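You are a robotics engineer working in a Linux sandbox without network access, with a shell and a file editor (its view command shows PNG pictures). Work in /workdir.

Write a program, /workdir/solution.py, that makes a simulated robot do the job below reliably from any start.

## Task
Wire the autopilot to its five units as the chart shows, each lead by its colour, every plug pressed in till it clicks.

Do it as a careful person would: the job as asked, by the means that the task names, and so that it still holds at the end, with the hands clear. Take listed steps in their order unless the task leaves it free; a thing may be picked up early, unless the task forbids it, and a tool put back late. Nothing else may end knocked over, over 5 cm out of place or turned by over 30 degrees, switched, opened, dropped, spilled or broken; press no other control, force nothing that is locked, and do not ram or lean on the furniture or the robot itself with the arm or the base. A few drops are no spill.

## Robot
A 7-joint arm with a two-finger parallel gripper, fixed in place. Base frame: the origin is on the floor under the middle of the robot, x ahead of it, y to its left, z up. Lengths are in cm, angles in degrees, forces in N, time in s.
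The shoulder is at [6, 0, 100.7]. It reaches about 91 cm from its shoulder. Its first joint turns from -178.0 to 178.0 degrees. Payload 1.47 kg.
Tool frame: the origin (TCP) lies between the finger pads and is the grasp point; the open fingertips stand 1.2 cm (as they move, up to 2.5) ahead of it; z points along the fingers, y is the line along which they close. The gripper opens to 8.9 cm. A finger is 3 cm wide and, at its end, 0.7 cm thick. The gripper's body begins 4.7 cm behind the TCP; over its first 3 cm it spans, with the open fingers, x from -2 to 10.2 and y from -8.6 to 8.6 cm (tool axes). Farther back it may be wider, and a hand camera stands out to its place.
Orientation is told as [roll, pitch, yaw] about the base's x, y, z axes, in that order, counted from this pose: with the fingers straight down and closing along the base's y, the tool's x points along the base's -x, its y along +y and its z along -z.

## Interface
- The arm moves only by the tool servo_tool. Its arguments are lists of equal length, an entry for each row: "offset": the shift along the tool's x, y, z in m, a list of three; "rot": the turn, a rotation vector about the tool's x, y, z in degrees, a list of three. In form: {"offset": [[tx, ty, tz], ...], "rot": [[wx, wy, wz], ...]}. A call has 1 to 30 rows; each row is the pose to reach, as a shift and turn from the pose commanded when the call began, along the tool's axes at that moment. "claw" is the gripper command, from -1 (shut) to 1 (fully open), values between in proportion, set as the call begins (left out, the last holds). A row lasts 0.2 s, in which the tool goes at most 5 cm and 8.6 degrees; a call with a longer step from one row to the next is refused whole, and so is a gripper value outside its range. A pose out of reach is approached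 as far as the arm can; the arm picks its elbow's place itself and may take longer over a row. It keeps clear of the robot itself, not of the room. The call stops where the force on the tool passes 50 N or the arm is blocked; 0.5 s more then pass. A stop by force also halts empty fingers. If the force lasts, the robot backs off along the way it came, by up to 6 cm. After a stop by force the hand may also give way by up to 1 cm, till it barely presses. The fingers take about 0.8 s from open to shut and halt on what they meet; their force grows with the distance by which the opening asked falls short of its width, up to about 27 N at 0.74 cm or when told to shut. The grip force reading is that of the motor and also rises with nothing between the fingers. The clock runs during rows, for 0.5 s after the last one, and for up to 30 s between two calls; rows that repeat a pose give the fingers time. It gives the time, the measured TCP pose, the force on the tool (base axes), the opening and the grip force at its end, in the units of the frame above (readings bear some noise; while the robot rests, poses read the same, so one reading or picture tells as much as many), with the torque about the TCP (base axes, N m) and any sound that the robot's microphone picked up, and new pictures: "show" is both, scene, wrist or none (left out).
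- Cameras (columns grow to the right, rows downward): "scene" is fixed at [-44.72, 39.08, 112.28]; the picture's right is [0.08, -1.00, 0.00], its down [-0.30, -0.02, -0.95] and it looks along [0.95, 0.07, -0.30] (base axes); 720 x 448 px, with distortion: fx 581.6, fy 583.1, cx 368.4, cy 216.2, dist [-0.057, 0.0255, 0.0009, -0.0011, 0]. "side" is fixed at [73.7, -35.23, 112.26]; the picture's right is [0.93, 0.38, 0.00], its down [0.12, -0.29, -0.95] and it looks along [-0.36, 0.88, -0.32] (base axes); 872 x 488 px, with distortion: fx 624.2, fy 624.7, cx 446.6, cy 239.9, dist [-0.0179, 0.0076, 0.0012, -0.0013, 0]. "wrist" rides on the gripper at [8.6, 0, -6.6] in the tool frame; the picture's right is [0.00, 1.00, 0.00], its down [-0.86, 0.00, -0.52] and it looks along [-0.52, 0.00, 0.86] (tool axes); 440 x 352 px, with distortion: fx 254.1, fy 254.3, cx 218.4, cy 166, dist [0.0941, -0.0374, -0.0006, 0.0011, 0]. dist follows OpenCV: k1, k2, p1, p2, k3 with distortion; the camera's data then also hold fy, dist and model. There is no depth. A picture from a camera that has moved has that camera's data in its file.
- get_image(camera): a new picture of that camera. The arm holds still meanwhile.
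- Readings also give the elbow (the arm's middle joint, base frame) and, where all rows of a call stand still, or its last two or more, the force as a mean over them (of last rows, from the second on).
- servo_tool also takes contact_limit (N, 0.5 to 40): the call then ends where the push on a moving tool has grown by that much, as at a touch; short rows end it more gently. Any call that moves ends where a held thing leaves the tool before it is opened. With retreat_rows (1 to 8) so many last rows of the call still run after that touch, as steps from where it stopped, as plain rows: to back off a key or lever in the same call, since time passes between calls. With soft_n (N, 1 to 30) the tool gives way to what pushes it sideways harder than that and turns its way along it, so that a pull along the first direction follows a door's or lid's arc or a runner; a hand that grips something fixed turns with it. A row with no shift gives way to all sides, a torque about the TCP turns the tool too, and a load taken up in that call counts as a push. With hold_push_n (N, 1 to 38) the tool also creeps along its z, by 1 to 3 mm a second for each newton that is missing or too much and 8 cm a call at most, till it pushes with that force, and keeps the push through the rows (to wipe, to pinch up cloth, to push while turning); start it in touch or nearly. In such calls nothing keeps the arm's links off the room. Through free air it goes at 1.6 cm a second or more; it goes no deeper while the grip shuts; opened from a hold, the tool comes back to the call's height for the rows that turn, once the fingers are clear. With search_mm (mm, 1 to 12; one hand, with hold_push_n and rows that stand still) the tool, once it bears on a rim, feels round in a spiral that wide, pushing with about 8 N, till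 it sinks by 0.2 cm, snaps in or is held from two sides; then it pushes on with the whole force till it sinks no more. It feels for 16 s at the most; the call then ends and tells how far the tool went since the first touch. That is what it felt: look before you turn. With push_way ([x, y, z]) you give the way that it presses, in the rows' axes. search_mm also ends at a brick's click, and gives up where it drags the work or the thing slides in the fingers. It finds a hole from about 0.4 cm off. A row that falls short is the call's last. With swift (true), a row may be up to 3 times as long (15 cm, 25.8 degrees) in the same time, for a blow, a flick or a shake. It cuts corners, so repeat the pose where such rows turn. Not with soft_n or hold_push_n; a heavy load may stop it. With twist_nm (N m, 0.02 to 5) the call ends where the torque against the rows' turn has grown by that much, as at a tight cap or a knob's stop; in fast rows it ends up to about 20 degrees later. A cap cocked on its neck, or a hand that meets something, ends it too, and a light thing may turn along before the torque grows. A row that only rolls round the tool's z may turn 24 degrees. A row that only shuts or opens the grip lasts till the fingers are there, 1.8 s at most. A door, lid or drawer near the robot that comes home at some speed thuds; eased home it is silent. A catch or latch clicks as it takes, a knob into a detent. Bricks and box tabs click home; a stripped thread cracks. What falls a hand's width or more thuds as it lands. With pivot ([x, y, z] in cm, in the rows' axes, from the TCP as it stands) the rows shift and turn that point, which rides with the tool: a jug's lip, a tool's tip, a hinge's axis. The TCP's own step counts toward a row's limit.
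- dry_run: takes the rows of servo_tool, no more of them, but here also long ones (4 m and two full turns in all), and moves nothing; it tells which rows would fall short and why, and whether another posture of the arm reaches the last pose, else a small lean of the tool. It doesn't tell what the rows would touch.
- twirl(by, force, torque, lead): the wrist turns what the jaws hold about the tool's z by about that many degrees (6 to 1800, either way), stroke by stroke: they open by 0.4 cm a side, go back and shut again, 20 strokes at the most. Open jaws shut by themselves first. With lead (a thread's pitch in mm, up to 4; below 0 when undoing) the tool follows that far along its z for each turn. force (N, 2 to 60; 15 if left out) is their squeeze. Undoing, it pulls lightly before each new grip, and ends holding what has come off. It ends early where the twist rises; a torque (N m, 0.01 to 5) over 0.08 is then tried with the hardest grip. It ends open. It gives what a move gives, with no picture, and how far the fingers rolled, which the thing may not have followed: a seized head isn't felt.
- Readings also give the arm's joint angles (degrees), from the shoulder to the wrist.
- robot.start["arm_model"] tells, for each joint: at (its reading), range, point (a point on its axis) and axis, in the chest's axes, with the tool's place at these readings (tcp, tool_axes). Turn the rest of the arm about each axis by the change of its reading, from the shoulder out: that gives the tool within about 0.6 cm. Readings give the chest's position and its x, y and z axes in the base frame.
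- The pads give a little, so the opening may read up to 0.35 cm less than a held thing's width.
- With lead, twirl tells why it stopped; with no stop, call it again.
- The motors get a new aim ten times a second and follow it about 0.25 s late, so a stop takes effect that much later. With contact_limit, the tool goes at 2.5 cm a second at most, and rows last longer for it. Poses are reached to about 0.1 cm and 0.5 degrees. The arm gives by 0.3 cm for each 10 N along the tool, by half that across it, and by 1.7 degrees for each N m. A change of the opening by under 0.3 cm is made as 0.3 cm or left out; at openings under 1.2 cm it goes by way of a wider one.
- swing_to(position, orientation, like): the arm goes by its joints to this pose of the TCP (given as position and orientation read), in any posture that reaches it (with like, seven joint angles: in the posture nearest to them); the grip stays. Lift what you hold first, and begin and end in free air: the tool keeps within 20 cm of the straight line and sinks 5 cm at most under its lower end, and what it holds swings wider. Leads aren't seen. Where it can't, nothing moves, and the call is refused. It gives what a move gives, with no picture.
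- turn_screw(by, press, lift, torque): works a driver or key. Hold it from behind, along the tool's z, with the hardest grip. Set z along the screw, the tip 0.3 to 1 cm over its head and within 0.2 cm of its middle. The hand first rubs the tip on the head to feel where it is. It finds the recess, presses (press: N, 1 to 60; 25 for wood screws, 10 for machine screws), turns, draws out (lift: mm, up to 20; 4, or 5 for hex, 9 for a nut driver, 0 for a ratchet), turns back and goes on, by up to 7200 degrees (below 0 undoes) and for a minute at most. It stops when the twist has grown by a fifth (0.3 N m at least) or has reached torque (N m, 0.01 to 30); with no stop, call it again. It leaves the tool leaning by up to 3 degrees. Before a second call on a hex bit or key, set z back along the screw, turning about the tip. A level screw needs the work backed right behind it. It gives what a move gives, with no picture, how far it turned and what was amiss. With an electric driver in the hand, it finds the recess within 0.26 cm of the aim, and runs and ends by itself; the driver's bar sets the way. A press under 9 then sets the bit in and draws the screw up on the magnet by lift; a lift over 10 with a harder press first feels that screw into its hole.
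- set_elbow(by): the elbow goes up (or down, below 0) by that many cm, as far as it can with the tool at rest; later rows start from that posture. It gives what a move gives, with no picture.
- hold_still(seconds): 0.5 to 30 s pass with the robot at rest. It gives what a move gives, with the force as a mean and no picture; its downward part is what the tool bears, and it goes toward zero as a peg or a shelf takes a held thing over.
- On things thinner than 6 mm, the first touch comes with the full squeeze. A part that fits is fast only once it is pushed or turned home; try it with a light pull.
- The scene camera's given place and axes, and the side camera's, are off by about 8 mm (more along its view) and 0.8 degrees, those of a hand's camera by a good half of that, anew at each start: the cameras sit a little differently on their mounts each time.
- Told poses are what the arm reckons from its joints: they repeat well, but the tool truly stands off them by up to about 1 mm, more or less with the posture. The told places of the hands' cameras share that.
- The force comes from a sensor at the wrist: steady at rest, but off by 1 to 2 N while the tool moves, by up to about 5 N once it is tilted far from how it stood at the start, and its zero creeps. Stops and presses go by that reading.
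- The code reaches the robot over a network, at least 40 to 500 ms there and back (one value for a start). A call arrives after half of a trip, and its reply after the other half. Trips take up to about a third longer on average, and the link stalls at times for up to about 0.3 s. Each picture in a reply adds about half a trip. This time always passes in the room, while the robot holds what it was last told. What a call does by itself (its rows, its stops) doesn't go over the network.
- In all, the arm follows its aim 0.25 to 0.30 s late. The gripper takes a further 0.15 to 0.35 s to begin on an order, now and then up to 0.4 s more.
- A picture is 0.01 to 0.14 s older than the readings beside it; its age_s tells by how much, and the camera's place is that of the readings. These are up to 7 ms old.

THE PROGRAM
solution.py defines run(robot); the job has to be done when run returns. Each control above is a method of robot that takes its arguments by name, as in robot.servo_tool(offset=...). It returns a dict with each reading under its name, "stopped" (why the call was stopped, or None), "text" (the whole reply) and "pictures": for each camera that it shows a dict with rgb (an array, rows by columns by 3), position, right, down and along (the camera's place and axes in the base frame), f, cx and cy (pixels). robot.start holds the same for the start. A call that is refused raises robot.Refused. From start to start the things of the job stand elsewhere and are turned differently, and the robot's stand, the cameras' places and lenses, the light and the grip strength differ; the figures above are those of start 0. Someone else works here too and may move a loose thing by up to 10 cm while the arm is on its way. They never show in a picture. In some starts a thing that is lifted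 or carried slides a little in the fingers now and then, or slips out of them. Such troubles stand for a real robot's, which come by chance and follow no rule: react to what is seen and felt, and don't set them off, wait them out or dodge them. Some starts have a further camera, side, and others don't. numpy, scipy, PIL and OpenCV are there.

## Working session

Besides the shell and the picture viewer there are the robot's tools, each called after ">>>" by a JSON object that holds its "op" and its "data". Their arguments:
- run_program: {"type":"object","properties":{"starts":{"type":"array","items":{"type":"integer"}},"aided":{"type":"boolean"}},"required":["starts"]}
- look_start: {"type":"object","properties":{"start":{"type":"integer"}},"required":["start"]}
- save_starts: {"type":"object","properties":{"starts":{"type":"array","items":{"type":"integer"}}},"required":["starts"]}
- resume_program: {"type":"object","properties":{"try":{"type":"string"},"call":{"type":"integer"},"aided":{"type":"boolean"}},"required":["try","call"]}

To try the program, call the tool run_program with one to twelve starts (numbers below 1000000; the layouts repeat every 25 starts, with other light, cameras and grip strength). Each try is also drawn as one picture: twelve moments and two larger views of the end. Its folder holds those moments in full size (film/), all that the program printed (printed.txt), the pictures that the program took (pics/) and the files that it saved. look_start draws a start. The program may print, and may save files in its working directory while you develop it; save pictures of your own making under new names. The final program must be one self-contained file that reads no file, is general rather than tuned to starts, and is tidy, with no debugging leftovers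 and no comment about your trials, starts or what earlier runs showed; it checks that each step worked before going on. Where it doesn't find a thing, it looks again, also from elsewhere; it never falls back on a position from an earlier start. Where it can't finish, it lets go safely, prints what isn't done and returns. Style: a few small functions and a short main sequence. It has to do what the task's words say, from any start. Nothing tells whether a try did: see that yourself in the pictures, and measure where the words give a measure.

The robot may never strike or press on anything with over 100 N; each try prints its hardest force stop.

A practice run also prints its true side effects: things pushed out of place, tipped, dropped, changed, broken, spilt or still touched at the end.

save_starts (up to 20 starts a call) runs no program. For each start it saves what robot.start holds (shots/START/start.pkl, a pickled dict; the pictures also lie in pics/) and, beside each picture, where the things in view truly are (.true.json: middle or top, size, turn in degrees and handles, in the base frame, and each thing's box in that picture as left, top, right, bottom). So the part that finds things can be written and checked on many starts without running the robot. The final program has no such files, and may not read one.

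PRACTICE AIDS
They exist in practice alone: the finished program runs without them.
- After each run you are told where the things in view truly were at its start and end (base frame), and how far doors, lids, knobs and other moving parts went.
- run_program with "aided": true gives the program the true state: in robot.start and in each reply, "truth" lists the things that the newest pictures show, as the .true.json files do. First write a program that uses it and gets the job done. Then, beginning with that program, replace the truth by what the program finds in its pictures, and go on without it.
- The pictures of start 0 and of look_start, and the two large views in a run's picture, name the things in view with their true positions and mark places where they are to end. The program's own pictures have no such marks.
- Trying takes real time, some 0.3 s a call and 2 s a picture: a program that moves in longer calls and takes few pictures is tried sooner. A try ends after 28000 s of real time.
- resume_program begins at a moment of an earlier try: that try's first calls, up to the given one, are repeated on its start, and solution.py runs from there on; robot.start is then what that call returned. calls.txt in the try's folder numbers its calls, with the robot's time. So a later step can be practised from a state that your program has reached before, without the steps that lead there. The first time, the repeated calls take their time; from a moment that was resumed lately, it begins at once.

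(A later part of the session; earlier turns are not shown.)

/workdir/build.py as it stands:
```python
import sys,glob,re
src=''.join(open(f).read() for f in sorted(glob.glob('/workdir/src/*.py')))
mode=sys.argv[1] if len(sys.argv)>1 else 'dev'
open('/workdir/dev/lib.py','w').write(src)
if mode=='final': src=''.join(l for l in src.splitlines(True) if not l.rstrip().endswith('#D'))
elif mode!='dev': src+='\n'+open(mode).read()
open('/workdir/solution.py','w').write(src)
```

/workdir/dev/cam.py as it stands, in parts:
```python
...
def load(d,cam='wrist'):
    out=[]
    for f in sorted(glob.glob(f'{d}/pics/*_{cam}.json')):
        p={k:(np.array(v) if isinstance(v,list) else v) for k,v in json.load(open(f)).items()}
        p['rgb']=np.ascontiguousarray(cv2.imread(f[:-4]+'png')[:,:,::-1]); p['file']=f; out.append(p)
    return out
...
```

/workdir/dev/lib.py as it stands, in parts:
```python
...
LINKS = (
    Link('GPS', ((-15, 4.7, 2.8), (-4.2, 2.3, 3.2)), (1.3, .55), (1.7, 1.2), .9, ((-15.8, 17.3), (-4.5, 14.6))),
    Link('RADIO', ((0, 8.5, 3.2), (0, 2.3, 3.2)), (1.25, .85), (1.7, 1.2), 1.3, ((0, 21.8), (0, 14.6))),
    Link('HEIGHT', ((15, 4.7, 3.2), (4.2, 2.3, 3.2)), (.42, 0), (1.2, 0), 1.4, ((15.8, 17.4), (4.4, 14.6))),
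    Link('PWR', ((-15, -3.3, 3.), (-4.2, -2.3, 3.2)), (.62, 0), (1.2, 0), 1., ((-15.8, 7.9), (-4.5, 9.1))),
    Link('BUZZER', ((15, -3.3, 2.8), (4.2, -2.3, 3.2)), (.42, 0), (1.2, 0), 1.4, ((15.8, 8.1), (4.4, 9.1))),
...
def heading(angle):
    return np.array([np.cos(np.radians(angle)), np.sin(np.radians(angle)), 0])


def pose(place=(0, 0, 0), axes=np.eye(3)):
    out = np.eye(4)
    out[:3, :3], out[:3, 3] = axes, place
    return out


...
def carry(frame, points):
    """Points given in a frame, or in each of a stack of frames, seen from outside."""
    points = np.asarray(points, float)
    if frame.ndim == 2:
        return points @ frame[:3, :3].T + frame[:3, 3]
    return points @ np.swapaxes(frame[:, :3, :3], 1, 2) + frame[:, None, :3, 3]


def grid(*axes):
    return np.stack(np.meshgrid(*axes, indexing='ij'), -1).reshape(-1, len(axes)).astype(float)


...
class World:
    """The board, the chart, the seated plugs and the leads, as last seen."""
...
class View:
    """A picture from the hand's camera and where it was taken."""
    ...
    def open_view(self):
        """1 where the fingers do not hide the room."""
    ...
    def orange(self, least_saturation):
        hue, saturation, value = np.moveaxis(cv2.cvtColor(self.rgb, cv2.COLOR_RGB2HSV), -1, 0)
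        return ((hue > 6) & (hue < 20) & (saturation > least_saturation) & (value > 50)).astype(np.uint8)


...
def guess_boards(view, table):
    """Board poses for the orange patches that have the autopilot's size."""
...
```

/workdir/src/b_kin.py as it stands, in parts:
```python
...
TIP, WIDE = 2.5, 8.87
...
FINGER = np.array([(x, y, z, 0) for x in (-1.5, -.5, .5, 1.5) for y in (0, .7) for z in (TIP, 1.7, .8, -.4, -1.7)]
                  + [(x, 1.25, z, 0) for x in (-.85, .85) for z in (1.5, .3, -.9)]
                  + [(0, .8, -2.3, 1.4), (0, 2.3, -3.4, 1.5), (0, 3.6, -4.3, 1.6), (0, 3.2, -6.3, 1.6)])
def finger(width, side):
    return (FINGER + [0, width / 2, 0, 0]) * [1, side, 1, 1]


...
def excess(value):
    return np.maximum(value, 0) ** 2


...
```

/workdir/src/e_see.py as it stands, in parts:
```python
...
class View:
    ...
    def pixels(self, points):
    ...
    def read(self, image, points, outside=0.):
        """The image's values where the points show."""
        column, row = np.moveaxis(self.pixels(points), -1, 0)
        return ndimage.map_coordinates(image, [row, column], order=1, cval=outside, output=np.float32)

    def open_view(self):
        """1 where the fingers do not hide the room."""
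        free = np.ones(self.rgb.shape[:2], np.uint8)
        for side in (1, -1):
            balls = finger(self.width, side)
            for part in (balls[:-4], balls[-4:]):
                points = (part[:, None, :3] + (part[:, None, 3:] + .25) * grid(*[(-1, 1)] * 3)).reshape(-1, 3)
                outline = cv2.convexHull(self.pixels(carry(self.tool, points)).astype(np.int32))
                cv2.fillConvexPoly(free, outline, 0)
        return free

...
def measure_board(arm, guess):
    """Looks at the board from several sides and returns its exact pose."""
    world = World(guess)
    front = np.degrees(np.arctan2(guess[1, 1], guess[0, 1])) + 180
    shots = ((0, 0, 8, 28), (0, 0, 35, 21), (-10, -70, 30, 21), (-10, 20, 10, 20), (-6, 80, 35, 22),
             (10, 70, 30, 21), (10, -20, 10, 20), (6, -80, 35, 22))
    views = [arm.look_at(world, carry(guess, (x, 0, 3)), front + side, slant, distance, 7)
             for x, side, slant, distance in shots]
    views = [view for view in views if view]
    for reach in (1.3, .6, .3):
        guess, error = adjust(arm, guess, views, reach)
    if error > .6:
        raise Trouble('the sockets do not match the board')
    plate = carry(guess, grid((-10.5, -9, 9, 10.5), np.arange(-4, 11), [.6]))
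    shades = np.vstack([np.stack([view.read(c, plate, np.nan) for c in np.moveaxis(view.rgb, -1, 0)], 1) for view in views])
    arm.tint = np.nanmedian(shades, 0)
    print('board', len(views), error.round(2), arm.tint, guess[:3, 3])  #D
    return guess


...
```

>>> {"op": "run_program", "data": {"starts": [101,103,105,108,110,111,113,115,116,119,121,124], "aided": true}}

```text
start 101: the program ran to its end; ended at 75 s after 62 calls; force stops 0; side effects: none; picture: runs/014_start101/film.png
truly, at the start (base frame, cm): red lead middle [4.5, 57.8, 73.3]; red plug middle [10.7, 51.2, 73.6], turned -123.0 degrees; red plug middle [13.1, 54.9, 73.6], turned -123.0 degrees; blue lead middle [14.9, 62.9, 73.3]; blue plug middle [19.6, 55.2, 73.6], turned -134.0 degrees; blue plug middle [22.7, 58.4, 73.6], turned -134.0 degrees; yellow lead middle [18.9, 70.5, 73.3]; yellow plug middle [23.5, 62.5, 73.6], turned -136.0 degrees; yellow plug middle [26.7, 65.6, 73.6], turned -136.0 degrees; green lead middle [66.5, 18.0, 73.3]; green plug middle [58.1, 21.8, 73.6], turned 52.0 degrees; green plug middle [60.8, 25.3, 73.6], turned 52.0 degrees; white lead middle [59.8, 11.8, 73.3]; white plug middle [51.1, 14.7, 73.6], turned 58.0 degrees; white plug middle [53.4, 18.5, 73.6], turned 58.0 degrees; wiring chart middle [50.7, 58.9, 87.5], turned -39.0 degrees
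truly, at the end (base frame, cm): red lead middle [4.5, 57.8, 73.3]; red plug middle [10.7, 51.2, 73.6], turned -123.0 degrees; red plug middle [13.1, 54.9, 73.6], turned -123.0 degrees; blue lead middle [14.9, 62.9, 73.3]; blue plug middle [19.6, 55.2, 73.6], turned -134.0 degrees; blue plug middle [22.7, 58.4, 73.6], turned -134.0 degrees; yellow lead middle [18.9, 70.5, 73.3]; yellow plug middle [23.5, 62.5, 73.6], turned -136.0 degrees; yellow plug middle [26.7, 65.6, 73.6], turned -136.0 degrees; green lead middle [66.5, 18.0, 73.3]; green plug middle [58.1, 21.8, 73.6], turned 52.0 degrees; green plug middle [60.8, 25.3, 73.6], turned 52.0 degrees; white lead middle [59.8, 11.8, 73.3]; white plug middle [51.1, 14.7, 73.6], turned 58.0 degrees; white plug middle [53.4, 18.5, 73.6], turned 58.0 degrees; wiring chart middle [50.7, 58.9, 87.5], turned -39.0 degrees
board 8 0.07 [142.9  129.07 111.26] [34.95 37.8  73.05]

start 103: the program ran to its end; ended at 80 s after 65 calls; force stops 0; side effects: none; picture: runs/014_start103/film.png
truly, at the start (base frame, cm): red lead middle [5.0, 53.4, 73.3]; red plug middle [10.0, 45.9, 73.6], turned -132.0 degrees; red plug middle [12.9, 49.2, 73.6], turned -132.0 degrees; blue lead middle [15.1, 55.9, 73.3]; blue plug middle [19.5, 48.0, 73.6], turned -137.0 degrees; blue plug middle [22.6, 51.0, 73.6], turned -138.0 degrees; yellow lead middle [17.2, 63.0, 73.3]; yellow plug middle [23.9, 56.8, 73.6], turned -120.0 degrees; yellow plug middle [25.8, 60.0, 73.6], turned -121.0 degrees; green lead middle [66.0, 15.6, 73.3]; green plug middle [57.4, 19.0, 73.6], turned 55.0 degrees; green plug middle [60.0, 22.6, 73.6], turned 55.0 degrees; white lead middle [61.5, 10.1, 73.3]; white plug middle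 [52.3, 11.0, 73.6], turned 71.0 degrees; white plug middle [53.7, 15.2, 73.6], turned 71.0 degrees; wiring chart middle [54.4, 47.0, 87.5], turned -46.0 degrees
truly, at the end (base frame, cm): red lead middle [5.0, 53.4, 73.3]; red plug middle [10.0, 45.9, 73.6], turned -132.0 degrees; red plug middle [12.9, 49.2, 73.6], turned -132.0 degrees; blue lead middle [15.1, 55.9, 73.3]; blue plug middle [19.5, 48.0, 73.6], turned -137.0 degrees; blue plug middle [22.6, 51.0, 73.6], turned -138.0 degrees; yellow lead middle [17.2, 63.0, 73.3]; yellow plug middle [23.9, 56.8, 73.6], turned -120.0 degrees; yellow plug middle [25.8, 60.0, 73.6], turned -121.0 degrees; green lead middle [66.0, 15.6, 73.3]; green plug middle [57.4, 19.0, 73.6], turned 55.0 degrees; green plug middle [60.0, 22.6, 73.6], turned 55.0 degrees; white lead middle [61.5, 10.1, 73.3]; white plug middle [52.3, 11.0, 73.6], turned 71.0 degrees; white plug middle [53.7, 15.2, 73.6], turned 71.0 degrees; wiring chart middle [54.4, 47.0, 87.5], turned -46.0 degrees
board 8 0.17 [134.74 130.25 108.43] [34.91 30.72 73.09]

start 105: the program ran to its end; ended at 76 s after 60 calls; force stops 0; side effects: none; picture: runs/014_start105/film.png
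truly, at the start (base frame, cm): red lead middle [7.5, 42.0, 73.3]; red plug middle [11.9, 34.2, 73.6], turned -137.0 degrees; red plug middle [15.1, 37.2, 73.6], turned -137.0 degrees; blue lead middle [9.3, 53.1, 73.3]; blue plug middle [13.1, 45.0, 73.6], turned -140.0 degrees; blue plug middle [16.5, 47.8, 73.6], turned -140.0 degrees; yellow lead middle [18.5, 51.7, 73.3]; yellow plug middle [18.8, 42.4, 73.6], turned -150.0 degrees; yellow plug middle [22.6, 44.5, 73.6], turned -150.0 degrees; green lead middle [68.6, 12.9, 73.3]; green plug middle [59.5, 14.1, 73.6], turned 69.0 degrees; green plug middle [61.1, 18.2, 73.6], turned 69.0 degrees; white lead middle [60.7, 0.4, 73.3]; white plug middle [52.5, 4.7, 73.6], turned 49.0 degrees; white plug middle [55.5, 8.0, 73.6], turned 49.0 degrees
truly, at the end (base frame, cm): red lead middle [7.5, 42.0, 73.3]; red plug middle [11.9, 34.2, 73.6], turned -137.0 degrees; red plug middle [15.1, 37.2, 73.6], turned -137.0 degrees; blue lead middle [9.3, 53.1, 73.3]; blue plug middle [13.1, 45.0, 73.6], turned -140.0 degrees; blue plug middle [16.5, 47.8, 73.6], turned -140.0 degrees; yellow lead middle [18.5, 51.7, 73.3]; yellow plug middle [18.8, 42.4, 73.6], turned -150.0 degrees; yellow plug middle [22.6, 44.5, 73.6], turned -150.0 degrees; green lead middle [68.6, 12.9, 73.3]; green plug middle [59.5, 14.1, 73.6], turned 69.0 degrees; green plug middle [61.1, 18.2, 73.6], turned 69.0 degrees; white lead middle [60.7, 0.4, 73.3]; white plug middle [52.5, 4.7, 73.6], turned 49.0 degrees; white plug middle [55.5, 8.0, 73.6], turned 49.0 degrees; wiring chart middle [54.9, 40.4, 87.5], turned -46.0 degrees
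board 8 0.06 [126.61 121.16 102.22] [34.96 23.74 73.03]

start 108: the program ran to its end; ended at 71 s after 61 calls; force stops 0; side effects: none; picture: runs/014_start108/film.png
truly, at the start (base frame, cm): red lead middle [12.7, 57.2, 73.3]; red plug middle [14.9, 48.5, 73.6], turned -153.0 degrees; red plug middle [18.8, 50.5, 73.6], turned -153.0 degrees; blue lead middle [16.3, 61.7, 73.3]; blue plug middle [21.0, 54.0, 73.6], turned -134.0 degrees; blue plug middle [24.0, 57.2, 73.6], turned -134.0 degrees; yellow lead middle [25.5, 71.1, 73.3]; yellow plug middle [29.1, 62.7, 73.6], turned -143.0 degrees; yellow plug middle [32.6, 65.4, 73.6], turned -143.0 degrees; green lead middle [65.4, 12.5, 73.3]; green plug middle [59.4, 19.6, 73.6], turned 26.0 degrees; green plug middle [63.4, 21.5, 73.6], turned 26.0 degrees; white lead middle [64.6, 7.8, 73.4]; white plug middle [55.6, 10.7, 73.6], turned 60.0 degrees; white plug middle [58.3, 14.4, 73.6], turned 58.0 degrees; wiring chart middle [55.5, 49.7, 87.5], turned -48.0 degrees
truly, at the end (base frame, cm): red lead middle [12.7, 57.2, 73.3]; red plug middle [14.9, 48.5, 73.6], turned -153.0 degrees; red plug middle [18.8, 50.5, 73.6], turned -153.0 degrees; blue lead middle [16.3, 61.7, 73.3]; blue plug middle [21.0, 54.0, 73.6], turned -134.0 degrees; blue plug middle [24.0, 57.2, 73.6], turned -134.0 degrees; yellow lead middle [25.5, 71.1, 73.3]; yellow plug middle [29.1, 62.7, 73.6], turned -143.0 degrees; yellow plug middle [32.6, 65.4, 73.6], turned -143.0 degrees; green lead middle [65.4, 12.5, 73.3]; green plug middle [59.4, 19.6, 73.6], turned 26.0 degrees; green plug middle [63.4, 21.5, 73.6], turned 26.0 degrees; white lead middle [64.6, 7.8, 73.4]; white plug middle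 [55.6, 10.7, 73.6], turned 60.0 degrees; white plug middle [58.3, 14.4, 73.6], turned 58.0 degrees; wiring chart middle [55.5, 49.7, 87.5], turned -48.0 degrees
board 8 0.07 [121.54 115.53  97.54] [38.44 34.23 73.01]

start 110: the program ran to its end; ended at 78 s after 65 calls; force stops 0; side effects: none; picture: runs/014_start110/film.png
truly, at the start (base frame, cm): red lead middle [8.2, 49.1, 73.3]; red plug middle [13.4, 41.7, 73.6], turned -131.0 degrees; red plug middle [16.3, 45.0, 73.6], turned -131.0 degrees; blue lead middle [13.7, 54.5, 73.3]; blue plug middle [19.7, 47.8, 73.6], turned -123.0 degrees; blue plug middle [22.1, 51.5, 73.6], turned -123.0 degrees; yellow lead middle [35.3, 64.3, 73.3]; yellow plug middle [36.1, 55.1, 73.6], turned -161.0 degrees; yellow plug middle [40.3, 56.5, 73.6], turned -161.0 degrees; green lead middle [60.5, 7.0, 73.6]; green plug middle [56.2, 15.2, 73.6], turned 15.0 degrees; green plug middle [60.5, 16.1, 73.6], turned 14.0 degrees; white lead middle [58.3, 6.7, 73.3]; white plug middle [49.2, 6.2, 73.6], turned 77.0 degrees; white plug middle [49.9, 10.8, 73.6], turned 78.0 degrees
truly, at the end (base frame, cm): red lead middle [8.2, 49.1, 73.3]; red plug middle [13.4, 41.7, 73.6], turned -131.0 degrees; red plug middle [16.3, 45.0, 73.6], turned -131.0 degrees; blue lead middle [13.7, 54.5, 73.3]; blue plug middle [19.7, 47.8, 73.6], turned -123.0 degrees; blue plug middle [22.1, 51.5, 73.6], turned -123.0 degrees; yellow lead middle [35.3, 64.3, 73.3]; yellow plug middle [36.1, 55.1, 73.6], turned -161.0 degrees; yellow plug middle [40.3, 56.5, 73.6], turned -161.0 degrees; green lead middle [60.5, 7.0, 73.6]; green plug middle [56.2, 15.2, 73.6], turned 15.0 degrees; green plug middle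 [60.5, 16.1, 73.6], turned 14.0 degrees; white lead middle [58.3, 6.7, 73.3]; white plug middle [49.2, 6.2, 73.6], turned 77.0 degrees; white plug middle [49.9, 10.8, 73.6], turned 78.0 degrees; wiring chart middle [60.6, 37.8, 87.5], turned -52.0 degrees
board 8 0.08 [185.3  170.79 145.29] [34.96 30.74 73.01]

start 111: the program ran to its end; ended at 88 s after 62 calls; force stops 0; side effects: none; picture: runs/014_start111/film.png
truly, at the start (base frame, cm): red lead middle [14.0, 55.8, 73.3]; red plug middle [20.4, 49.4, 73.6], turned -121.0 degrees; red plug middle [22.7, 53.2, 73.6], turned -121.0 degrees; blue lead middle [21.6, 64.1, 73.3]; blue plug middle [26.0, 56.2, 73.6], turned -136.0 degrees; blue plug middle [29.2, 59.2, 73.6], turned -136.0 degrees; yellow lead middle [28.4, 63.5, 73.3]; yellow plug middle [34.9, 56.7, 73.6], turned -107.0 degrees; yellow plug middle [36.2, 60.9, 73.6], turned -107.0 degrees; green lead middle [77.3, 19.5, 73.3]; green plug middle [72.8, 27.6, 73.6], turned 15.0 degrees; green plug middle [77.1, 28.7, 73.6], turned 15.0 degrees; white lead middle [63.2, 6.1, 73.3]; white plug middle [58.6, 14.1, 73.6], turned 17.0 degrees; white plug middle [62.8, 15.3, 73.6], turned 17.0 degrees; wiring chart middle [59.1, 57.4, 87.5], turned -51.0 degrees
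truly, at the end (base frame, cm): red lead middle [14.0, 55.8, 73.3]; red plug middle [20.4, 49.4, 73.6], turned -121.0 degrees; red plug middle [22.7, 53.2, 73.6], turned -121.0 degrees; blue lead middle [21.6, 64.1, 73.3]; blue plug middle [26.0, 56.2, 73.6], turned -136.0 degrees; blue plug middle [29.2, 59.2, 73.6], turned -136.0 degrees; yellow lead middle [28.4, 63.5, 73.3]; yellow plug middle [34.9, 56.7, 73.6], turned -107.0 degrees; yellow plug middle [36.2, 60.9, 73.6], turned -107.0 degrees; green lead middle [77.3, 19.5, 73.3]; green plug middle [72.8, 27.6, 73.6], turned 15.0 degrees; green plug middle [77.1, 28.7, 73.6], turned 15.0 degrees; white lead middle [63.2, 6.1, 73.3]; white plug middle [58.6, 14.1, 73.6], turned 17.0 degrees; white plug middle [62.8, 15.3, 73.6], turned 17.0 degrees; wiring chart middle [59.1, 57.4, 87.5], turned -51.0 degrees
board 8 0.1 [130.4  129.68 111.8 ] [45.47 34.13 73.03]

start 113: the program ran to its end; ended at 95 s after 62 calls; force stops 0; side effects: none; picture: runs/014_start113/film.png
truly, at the start (base frame, cm): red lead middle [8.0, 38.8, 73.3]; red plug middle [14.2, 32.2, 73.6], turned -123.0 degrees; red plug middle [16.6, 35.9, 73.6], turned -123.0 degrees; blue lead middle [16.3, 45.4, 73.3]; blue plug middle [22.1, 38.5, 73.6], turned -126.0 degrees; blue plug middle [24.6, 42.1, 73.6], turned -126.0 degrees; yellow lead middle [21.1, 54.3, 73.3]; yellow plug middle [26.4, 46.8, 73.6], turned -130.0 degrees; yellow plug middle [29.3, 50.2, 73.6], turned -130.0 degrees; green lead middle [67.4, -1.3, 73.3]; green plug middle [58.8, 2.0, 73.6], turned 56.0 degrees; green plug middle [61.3, 5.6, 73.6], turned 56.0 degrees; white lead middle [57.8, -5.6, 73.3]; white plug middle [50.2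, -0.3, 73.6], turned 42.0 degrees; white plug middle [53.5, 2.6, 73.6], turned 42.0 degrees; wiring chart middle [56.3, 37.2, 87.5], turned -51.0 degrees
truly, at the end (base frame, cm): red lead middle [8.0, 38.8, 73.3]; red plug middle [14.2, 32.2, 73.6], turned -123.0 degrees; red plug middle [16.6, 35.9, 73.6], turned -123.0 degrees; blue lead middle [16.3, 45.4, 73.3]; blue plug middle [22.1, 38.5, 73.6], turned -126.0 degrees; blue plug middle [24.6, 42.1, 73.6], turned -126.0 degrees; yellow lead middle [21.1, 54.3, 73.3]; yellow plug middle [26.4, 46.8, 73.6], turned -130.0 degrees; yellow plug middle [29.3, 50.2, 73.6], turned -130.0 degrees; green lead middle [67.4, -1.3, 73.3]; green plug middle [58.8, 2.0, 73.6], turned 56.0 degrees; green plug middle [61.3, 5.6, 73.6], turned 56.0 degrees; white lead middle [57.8, -5.6, 73.3]; white plug middle [50.2, -0.3, 73.6], turned 42.0 degrees; white plug middle [53.5, 2.6, 73.6], turned 42.0 degrees; wiring chart middle [56.3, 37.2, 87.5], turned -51.0 degrees
board 8 0.07 [128.44 126.01 105.66] [38.53 20.07 72.99]

start 115: the program ran to its end; ended at 148 s after 118 calls; force stops 0; side effects: none; picture: runs/014_start115/film.png
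truly, at the start (base frame, cm): red lead middle [25.1, 52.1, 73.3]; red plug middle [26.2, 43.2, 73.6], turned -159.0 degrees; red plug middle [30.3, 44.7, 73.6], turned -159.0 degrees; blue lead middle [28.1, 58.4, 73.3]; blue plug middle [31.8, 50.2, 73.6], turned -141.0 degrees; blue plug middle [35.2, 53.0, 73.6], turned -141.0 degrees; yellow lead middle [40.8, 67.0, 73.3]; yellow plug middle [45.4, 59.1, 73.6], turned -135.0 degrees; yellow plug middle [48.6, 62.2, 73.6], turned -135.0 degrees; green lead middle [80.8, 9.0, 73.3]; green plug middle [73.6, 14.8, 73.6], turned 38.0 degrees; green plug middle [77.1, 17.5, 73.6], turned 38.0 degrees; white lead middle [66.9, -0.4, 73.3]; white plug middle [61.3, 6.9, 73.6], turned 24.0 degrees; white plug middle [65.4, 8.7, 73.6], turned 24.0 degrees; wiring chart middle [69.6, 39.3, 87.5], turned -46.0 degrees
truly, at the end (base frame, cm): red lead middle [25.1, 52.1, 73.3]; red plug middle [26.2, 43.2, 73.6], turned -159.0 degrees; red plug middle [30.3, 44.7, 73.6], turned -159.0 degrees; blue lead middle [28.1, 58.4, 73.3]; blue plug middle [31.8, 50.2, 73.6], turned -141.0 degrees; blue plug middle [35.2, 53.0, 73.6], turned -141.0 degrees; yellow lead middle [40.8, 67.0, 73.3]; yellow plug middle [45.4, 59.1, 73.6], turned -135.0 degrees; yellow plug middle [48.6, 62.2, 73.6], turned -135.0 degrees; green lead middle [80.8, 9.0, 73.3]; green plug middle [73.6, 14.8, 73.6], turned 38.0 degrees; green plug middle [77.1, 17.5, 73.6], turned 38.0 degrees; white lead middle [66.9, -0.4, 73.3]; white plug middle [61.3, 6.9, 73.6], turned 24.0 degrees; white plug middle [65.4, 8.7, 73.6], turned 24.0 degrees; wiring chart middle [69.6, 39.3, 87.5], turned -46.0 degrees
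board the sockets were not found
board the sockets were not found
board 8 0.11 [131.39 120.6  100.06] [49.07 30.67 73.04]

start 116: the program ran to its end; ended at 90 s after 62 calls; force stops 0; side effects: none; picture: runs/014_start116/film.png
truly, at the start (base frame, cm): red lead middle [20.6, 45.8, 73.3]; red plug middle [24.3, 37.6, 73.6], turned -142.0 degrees; red plug middle [27.8, 40.3, 73.6], turned -142.0 degrees; blue lead middle [26.1, 51.8, 73.3]; blue plug middle [30.9, 44.2, 73.6], turned -133.0 degrees; blue plug middle [33.9, 47.4, 73.6], turned -133.0 degrees; yellow lead middle [42.4, 55.1, 73.3]; yellow plug middle [48.1, 47.9, 73.6], turned -127.0 degrees; yellow plug middle [50.8, 51.4, 73.6], turned -127.0 degrees; green lead middle [79.7, 6.3, 73.3]; green plug middle [70.7, 8.2, 73.6], turned 65.0 degrees; green plug middle [72.6, 12.1, 73.6], turned 65.0 degrees; white lead middle [70.1, -4.2, 73.3]; white plug middle [62.4, 0.8, 73.6], turned 44.0 degrees; white plug middle [65.6, 3.8, 73.6], turned 44.0 degrees
truly, at the end (base frame, cm): red lead middle [20.6, 45.8, 73.3]; red plug middle [24.3, 37.6, 73.6], turned -142.0 degrees; red plug middle [27.8, 40.3, 73.6], turned -142.0 degrees; blue lead middle [26.1, 51.8, 73.3]; blue plug middle [30.9, 44.2, 73.6], turned -133.0 degrees; blue plug middle [33.9, 47.4, 73.6], turned -133.0 degrees; yellow lead middle [42.4, 55.1, 73.3]; yellow plug middle [48.1, 47.9, 73.6], turned -127.0 degrees; yellow plug middle [50.8, 51.4, 73.6], turned -127.0 degrees; green lead middle [79.7, 6.3, 73.3]; green plug middle [70.7, 8.2, 73.6], turned 65.0 degrees; green plug middle [72.6, 12.1, 73.6], turned 65.0 degrees; white lead middle [70.1, -4.2, 73.3]; white plug middle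 [62.4, 0.8, 73.6], turned 44.0 degrees; white plug middle [65.6, 3.8, 73.6], turned 44.0 degrees; wiring chart middle [73.1, 38.5, 87.5], turned -44.0 degrees
board 8 0.09 [113.9  111.45  94.82] [49.14 23.67 73.02]

start 119: the program ran to its end; ended at 77 s after 60 calls; force stops 0; side effects: none; picture: runs/014_start119/film.png
truly, at the start (base frame, cm): red lead middle [18.3, 54.1, 73.3]; red plug middle [23.7, 46.8, 73.6], turned -130.0 degrees; red plug middle [26.5, 50.2, 73.6], turned -130.0 degrees; blue lead middle [28.6, 55.9, 73.3]; blue plug middle [33.4, 48.3, 73.6], turned -133.0 degrees; blue plug middle [36.5, 51.5, 73.6], turned -133.0 degrees; yellow lead middle [38.3, 62.2, 73.3]; yellow plug middle [45.8, 56.8, 73.6], turned -112.0 degrees; yellow plug middle [47.4, 60.8, 73.6], turned -112.0 degrees; green lead middle [82.0, 14.1, 73.3]; green plug middle [72.8, 14.3, 73.6], turned 75.0 degrees; green plug middle [73.9, 18.5, 73.6], turned 75.0 degrees; white lead middle [76.1, 3.0, 73.3]; white plug middle [67.3, 5.6, 73.6], turned 60.0 degrees; white plug middle [69.5, 9.4, 73.6], turned 60.0 degrees
truly, at the end (base frame, cm): red lead middle [18.3, 54.1, 73.3]; red plug middle [23.7, 46.8, 73.6], turned -130.0 degrees; red plug middle [26.5, 50.2, 73.6], turned -130.0 degrees; blue lead middle [28.6, 55.9, 73.3]; blue plug middle [33.4, 48.3, 73.6], turned -133.0 degrees; blue plug middle [36.5, 51.5, 73.6], turned -133.0 degrees; yellow lead middle [38.3, 62.2, 73.3]; yellow plug middle [45.8, 56.8, 73.6], turned -112.0 degrees; yellow plug middle [47.4, 60.8, 73.6], turned -112.0 degrees; green lead middle [82.0, 14.1, 73.3]; green plug middle [72.8, 14.3, 73.6], turned 75.0 degrees; green plug middle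 [73.9, 18.5, 73.6], turned 75.0 degrees; white lead middle [76.1, 3.0, 73.3]; white plug middle [67.3, 5.6, 73.6], turned 60.0 degrees; white plug middle [69.5, 9.4, 73.6], turned 60.0 degrees; wiring chart middle [73.7, 42.6, 87.5], turned -51.0 degrees
board 8 0.1 [151.65 137.52 118.1 ] [49.15 30.62 73.  ]

start 121: the program ran to its end; ended at 103 s after 63 calls; force stops 0; side effects: none; picture: runs/014_start121/film.png
truly, at the start (base frame, cm): red lead middle [15.1, 41.5, 73.3]; red plug middle [20.8, 34.5, 73.6], turned -127.0 degrees; red plug middle [23.4, 38.0, 73.6], turned -127.0 degrees; blue lead middle [20.6, 50.1, 73.3]; blue plug middle [25.2, 42.4, 73.6], turned -135.0 degrees; blue plug middle [28.3, 45.5, 73.6], turned -135.0 degrees; yellow lead middle [37.7, 56.3, 73.3]; yellow plug middle [42.6, 48.5, 73.6], turned -133.0 degrees; yellow plug middle [45.7, 51.7, 73.6], turned -133.0 degrees; green lead middle [73.0, 0.8, 73.3]; green plug middle [64.8, 5.0, 73.6], turned 49.0 degrees; green plug middle [67.7, 8.4, 73.6], turned 49.0 degrees; white lead middle [67.7, -2.8, 73.3]; white plug middle [59.0, 0.0, 73.6], turned 58.0 degrees; white plug middle [61.3, 3.8, 73.6], turned 58.0 degrees; wiring chart middle [67.5, 29.5, 87.5], turned -46.0 degrees
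truly, at the end (base frame, cm): red lead middle [15.1, 41.5, 73.3]; red plug middle [20.8, 34.5, 73.6], turned -127.0 degrees; red plug middle [23.4, 38.0, 73.6], turned -127.0 degrees; blue lead middle [20.6, 50.1, 73.3]; blue plug middle [25.2, 42.4, 73.6], turned -135.0 degrees; blue plug middle [28.3, 45.5, 73.6], turned -135.0 degrees; yellow lead middle [37.7, 56.3, 73.3]; yellow plug middle [42.6, 48.5, 73.6], turned -133.0 degrees; yellow plug middle [45.7, 51.7, 73.6], turned -133.0 degrees; green lead middle [73.0, 0.8, 73.3]; green plug middle [64.8, 5.0, 73.6], turned 49.0 degrees; green plug middle [67.7, 8.4, 73.6], turned 49.0 degrees; white lead middle [67.7, -2.8, 73.3]; white plug middle [59.0, 0.0, 73.6], turned 58.0 degrees; white plug middle [61.3, 3.8, 73.6], turned 58.0 degrees; wiring chart middle [67.5, 29.5, 87.5], turned -46.0 degrees
board 8 0.13 [134.28 130.01 117.35] [41.98 23.62 72.97]

start 124: the program ran to its end; ended at 76 s after 63 calls; force stops 0; side effects: none; picture: runs/014_start124/film.png
truly, at the start (base frame, cm): red lead middle [10.6, 44.5, 73.3]; red plug middle [13.4, 35.9, 73.6], turned -148.0 degrees; red plug middle [17.1, 38.2, 73.6], turned -148.0 degrees; blue lead middle [13.7, 50.0, 73.3]; blue plug middle [18.1, 42.2, 73.6], turned -136.0 degrees; blue plug middle [21.3, 45.2, 73.6], turned -136.0 degrees; yellow lead middle [21.2, 60.4, 73.3]; yellow plug middle [23.9, 51.6, 73.6], turned -149.0 degrees; yellow plug middle [27.6, 53.8, 73.6], turned -149.0 degrees; green lead middle [64.5, -0.2, 73.4]; green plug middle [58.2, 6.9, 73.6], turned 30.0 degrees; green plug middle [62.1, 8.3, 73.6], turned 32.0 degrees; white lead middle [61.1, -3.2, 73.3]; white plug middle [52.7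, -1.5, 73.6], turned 64.0 degrees; white plug middle [53.6, 3.1, 73.6], turned 57.0 degrees; wiring chart middle [53.5, 39.1, 87.5], turned -35.0 degrees
truly, at the end (base frame, cm): red lead middle [10.6, 44.5, 73.3]; red plug middle [13.4, 35.9, 73.6], turned -148.0 degrees; red plug middle [17.1, 38.2, 73.6], turned -148.0 degrees; blue lead middle [13.7, 50.0, 73.3]; blue plug middle [18.1, 42.2, 73.6], turned -136.0 degrees; blue plug middle [21.3, 45.2, 73.6], turned -136.0 degrees; yellow lead middle [21.2, 60.4, 73.3]; yellow plug middle [23.9, 51.6, 73.6], turned -149.0 degrees; yellow plug middle [27.6, 53.8, 73.6], turned -149.0 degrees; green lead middle [64.5, -0.2, 73.4]; green plug middle [58.2, 6.9, 73.6], turned 30.0 degrees; green plug middle [62.1, 8.3, 73.6], turned 32.0 degrees; white lead middle [61.1, -3.2, 73.3]; white plug middle [52.7, -1.5, 73.6], turned 64.0 degrees; white plug middle [53.6, 3.1, 73.6], turned 57.0 degrees; wiring chart middle [53.5, 39.1, 87.5], turned -35.0 degrees
board 8 0.1 [126.06 122.81 102.38] [34.91 23.6  72.98]
```

```bash
cd /workdir/dev && cat > off.py <<'E'
from lib import *
import glob
class FA: pass
def loadrun(d):
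    D=pickle.load(open(f'/workdir/runs/{d}/log.pkl','rb')); a=FA(); a.mount_fix=D['fix']; a.tint=D['tint']; a.width=8.87; V=[]
    for l in D['log']:
        a.tool=l['tool']; a.width=l['width']; v=View(l['pic'],a); v.tag=l['tag']; v.truth=l['truth']; V.append(v)
    w=World(D['board']); w.chart=D.get('chart'); w.colour={L:c for L,c in zip(LINKS,('blue','yellow','green','red','white'))}
    return a,w,V
def mont(ims,nc,fn='/workdir/dev/v.png'):
    ims=[np.ascontiguousarray(i) for i in ims]
    while len(ims)%nc: ims.append(np.zeros_like(ims[0]))
    cv2.imwrite(fn,np.vstack([np.hstack(ims[i:i+nc]) for i in range(0,len(ims),nc)])[...,::-1])
R14=[f'014_start{s}' for s in (101,103,105,108,110,111,113,115,116,119,121,124)]
E
python3 -c "
from off import *
a,w,V=loadrun('014_start115'); print([v.tag[0] for v in V]); a.mount_fix=np.eye(4)
ims=[]
for i in (0,9,18):
    print([(g[:3,3],np.degrees(np.arctan2(g[1,1],g[0,1]))) for g in guess_boards(V[i],73)])
    im=V[i].rgb.copy(); im[V[i].orange(150)>0]=(255,0,255); ims.append(im)
ims.append([v for v in V if v.tag=='chart'][0].rgb)
for r in ('014_start110','014_start116'):
    a,w,V=loadrun(r)
    for v in [v for v in V if v.tag=='R'][:4]:
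        im=v.rgb.copy(); im[v.open_view()==0,1]=90; ims.append(im)
mont(ims,4)
"
```

```text
['b', 'b', 'b', 'b', 'b', 'b', 'b', 'b', 'b', 'b', 'b', 'b', 'b', 'b', 'b', 'b', 'b', 'b', 'b', 'b', 'b', 'b', 'b', 'b', 'b', 'b', 'b', 'c', 'L', 'L', 'L', 'L', 'R', 'R', 'R', 'R']
[(array([48.85, 32.03, 73.  ]), np.float64(45.11161422729492))]
[(array([47.51, 32.75, 73.  ]), np.float64(45.12899017333985))]
[(array([49.98, 30.94, 73.  ]), np.float64(45.549606323242195))]
```

View /workdir/dev/v.png

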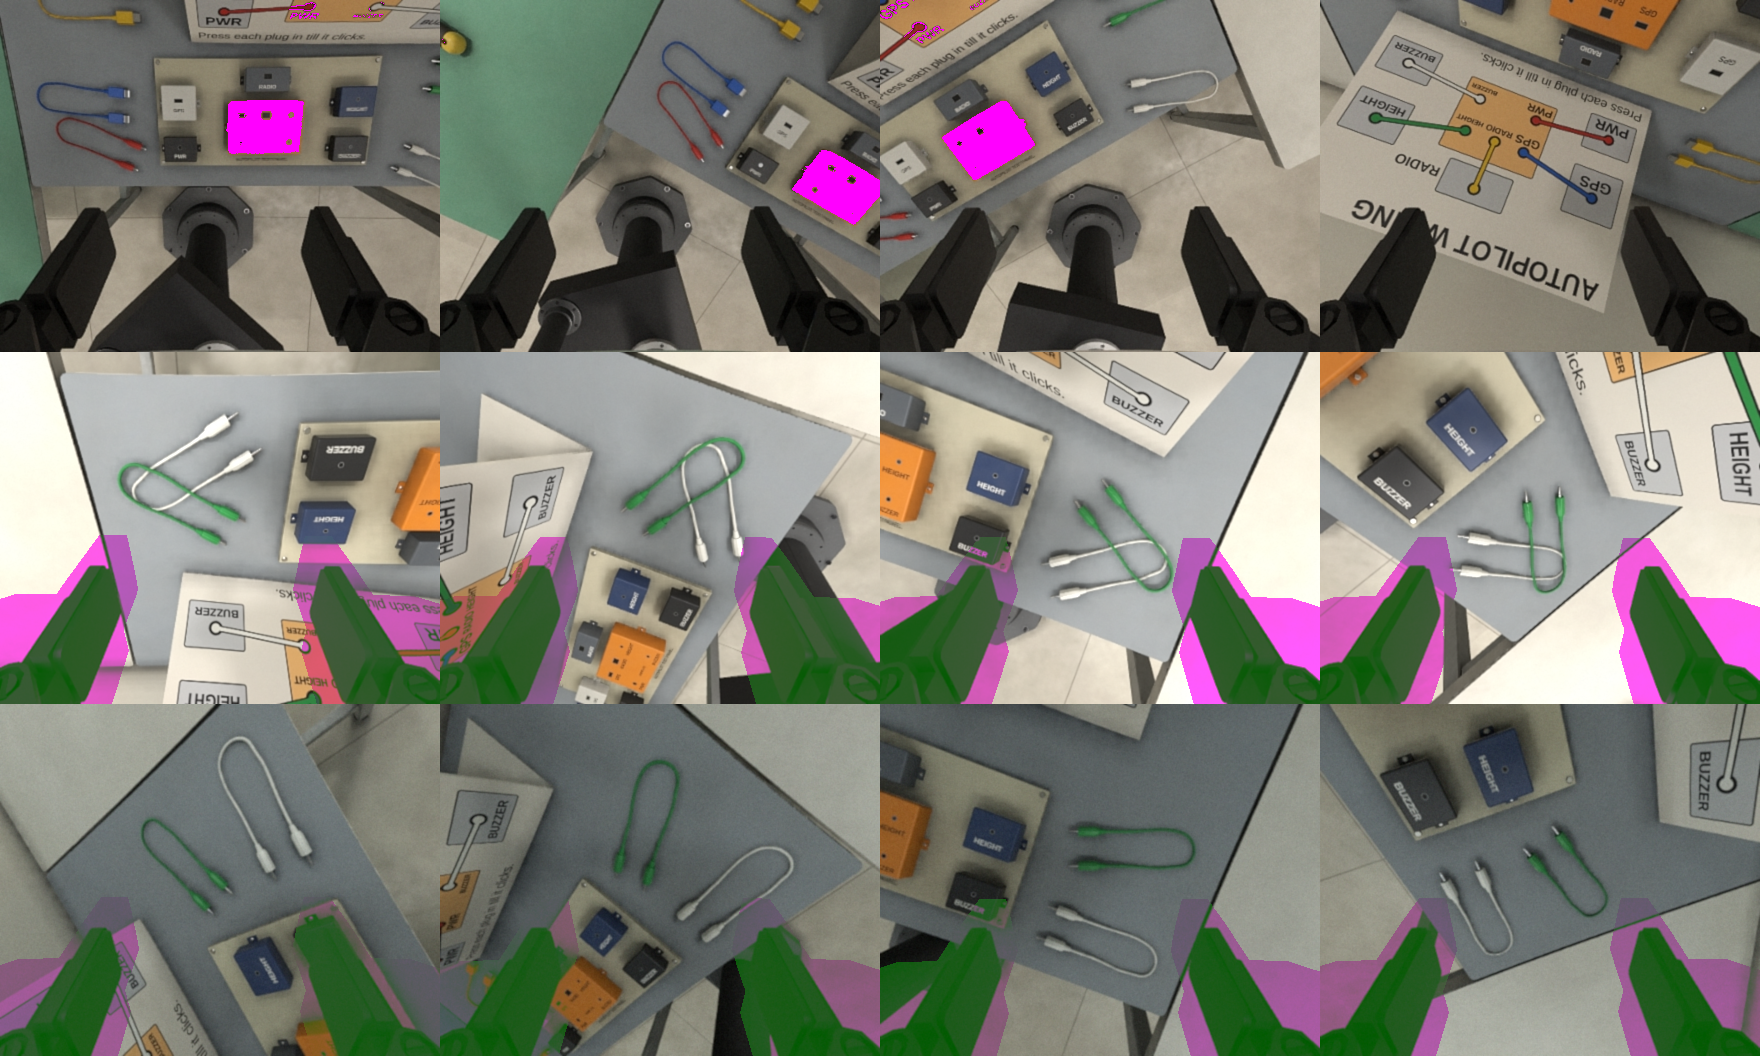

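```bash
cd /workdir && python3 - <<'E'
s=open('src/b_kin.py').read()
s=s.replace("return (FINGER + [0, width / 2, 0, 0]) * [1, side, 1, 1]","return (FINGER + [0, width / 2, -1.3 * excess((width - 2) / (WIDE - 2)), 0]) * [1, side, 1, 1]")
open('src/b_kin.py','w').write(s)
s=open('src/e_see.py').read()
s=s.replace("""    for reach in (1.3, .6, .3):
""","""    places = [seen[:3, 3] for view in views for seen in guess_boards(view, guess[2, 3])]
    guess = pose(np.median(places + [guess[:3, 3]], 0), guess[:3, :3])
    for reach in (1.8, .8, .3):
""")
s=s.replace("""                points = (part[:, None, :3] + (part[:, None, 3:] + .25) * grid(*[(-1, 1)] * 3)).reshape(-1, 3)
""","""                points = (part[:, None, :3] + (part[:, None, 3:] + .45) * np.vstack([np.eye(3), -np.eye(3)])).reshape(-1, 3)
""")
open('src/e_see.py','w').write(s)
E
python3 build.py; cd dev; cat > t1.py <<'E'
from off import *
np.set_printoptions(precision=2)
S={}
for r in R14:
    a,w,V=loadrun(r); row={}
    for v in V:
        if v.tag not in 'LR': continue
        im=v.rgb/a.tint; rd=lambda P:np.stack([v.read(im[...,c],P,np.nan) for c in range(3)],-1)
        for t in v.truth:
            if t['name'].endswith('plug'):
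                d=heading(t['yaw']+90); P=np.array(t['centre'])+np.outer([-1.2,-.8,-.4],d)
                if v.read(v.open_view(),P).min()>.99: row.setdefault(t['name'][:-5],[]).append(rd(P))
        for n,P in dict(table=[(-21,0,0),(21,0,0),(-20.5,8,0),(20.5,8,0)],plate=[(-9,0,.6),(9,0,.6),(15,9.5,.6),(-15,9.5,.6)],ap=[(-2,0,3.2),(2,0,3.2)],height=[(13,6,3.2),(17,6,3.2)],gps=[(-13,6.4,2.8),(-17,6.4,2.8)],gtab=[(-52,5,0)],wtab=[(50,5,0)]).items():
            P=carry(w.board,P); k=v.read(v.open_view(),P)>.99
            if k.any(): row.setdefault(n,[]).append(rd(P)[k])
    for n in row: S.setdefault(n,[]).append(np.nanmedian(np.vstack(row[n]),0))
for n,x in S.items():
    x=np.array(x); c=x/x.sum(1,keepdims=True); print(f'{n:7}',np.median(x,0),'lum',x.mean(1).min().round(2),x.mean(1).max().round(2),'chroma',c.min(0),c.max(0))
E
python3 t1.py; python3 -c "
from off import *
ims=[]
for r in ('014_start110','014_start116','014_start124','014_start108'):
    a,w,V=loadrun(r)
    for v in [v for v in V if v.tag=='R'][:3]:
        T=[t for t in v.truth if t['name']=='white plug']; u=v.pixels(np.array(T[0]['centre'])).astype(int)
        im=cv2.copyMakeBorder((v.rgb/a.tint*130).clip(0,255).astype(np.uint8),40,40,40,40,0)[u[1]:u[1]+80,u[0]:u[0]+80]
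        ims.append(cv2.resize(im,(280,280),interpolation=cv2.INTER_CUBIC))
mont(ims,6)"
```

```text
red     [0.94 0.35 0.36] lum 0.48 0.65 chroma [0.54 0.2  0.2 ] [0.6  0.22 0.24]
blue    [0.38 0.61 1.22] lum 0.67 0.81 chroma [0.16 0.27 0.54] [0.18 0.28 0.57]
yellow  [1.14 0.98 0.35] lum 0.75 0.92 chroma [0.44 0.39 0.13] [0.47 0.4  0.16]
table   [0.7  0.76 0.91] lum 0.72 0.86 chroma [0.29 0.32 0.38] [0.3  0.33 0.39]
plate   [1.03 1.02 1.02] lum 0.93 1.09 chroma [0.33 0.33 0.33] [0.34 0.34 0.34]
ap      [1.2  0.78 0.4 ] lum 0.71 0.92 chroma [0.49 0.32 0.13] [0.54 0.33 0.18]
gps     [1.18 1.24 1.37] lum 1.17 1.38 chroma [0.31 0.32 0.36] [0.31 0.33 0.37]
gtab    [0.68 0.99 0.99] lum 0.58 0.99 chroma [0.25 0.37 0.37] [0.26 0.38 0.38]
height  [0.34 0.44 0.71] lum 0.47 0.55 chroma [0.22 0.29 0.46] [0.24 0.31 0.49]
green   [0.4  0.91 0.62] lum 0.53 0.77 chroma [0.2  0.46 0.31] [0.22 0.49 0.33]
white   [1.3  1.39 1.55] lum 1.09 1.57 chroma [0.31 0.33 0.36] [0.31 0.33 0.37]
wtab    [1.31 1.36 1.48] lum 1.24 1.54 chroma [0.31 0.33 0.35] [0.32 0.33 0.36]
```

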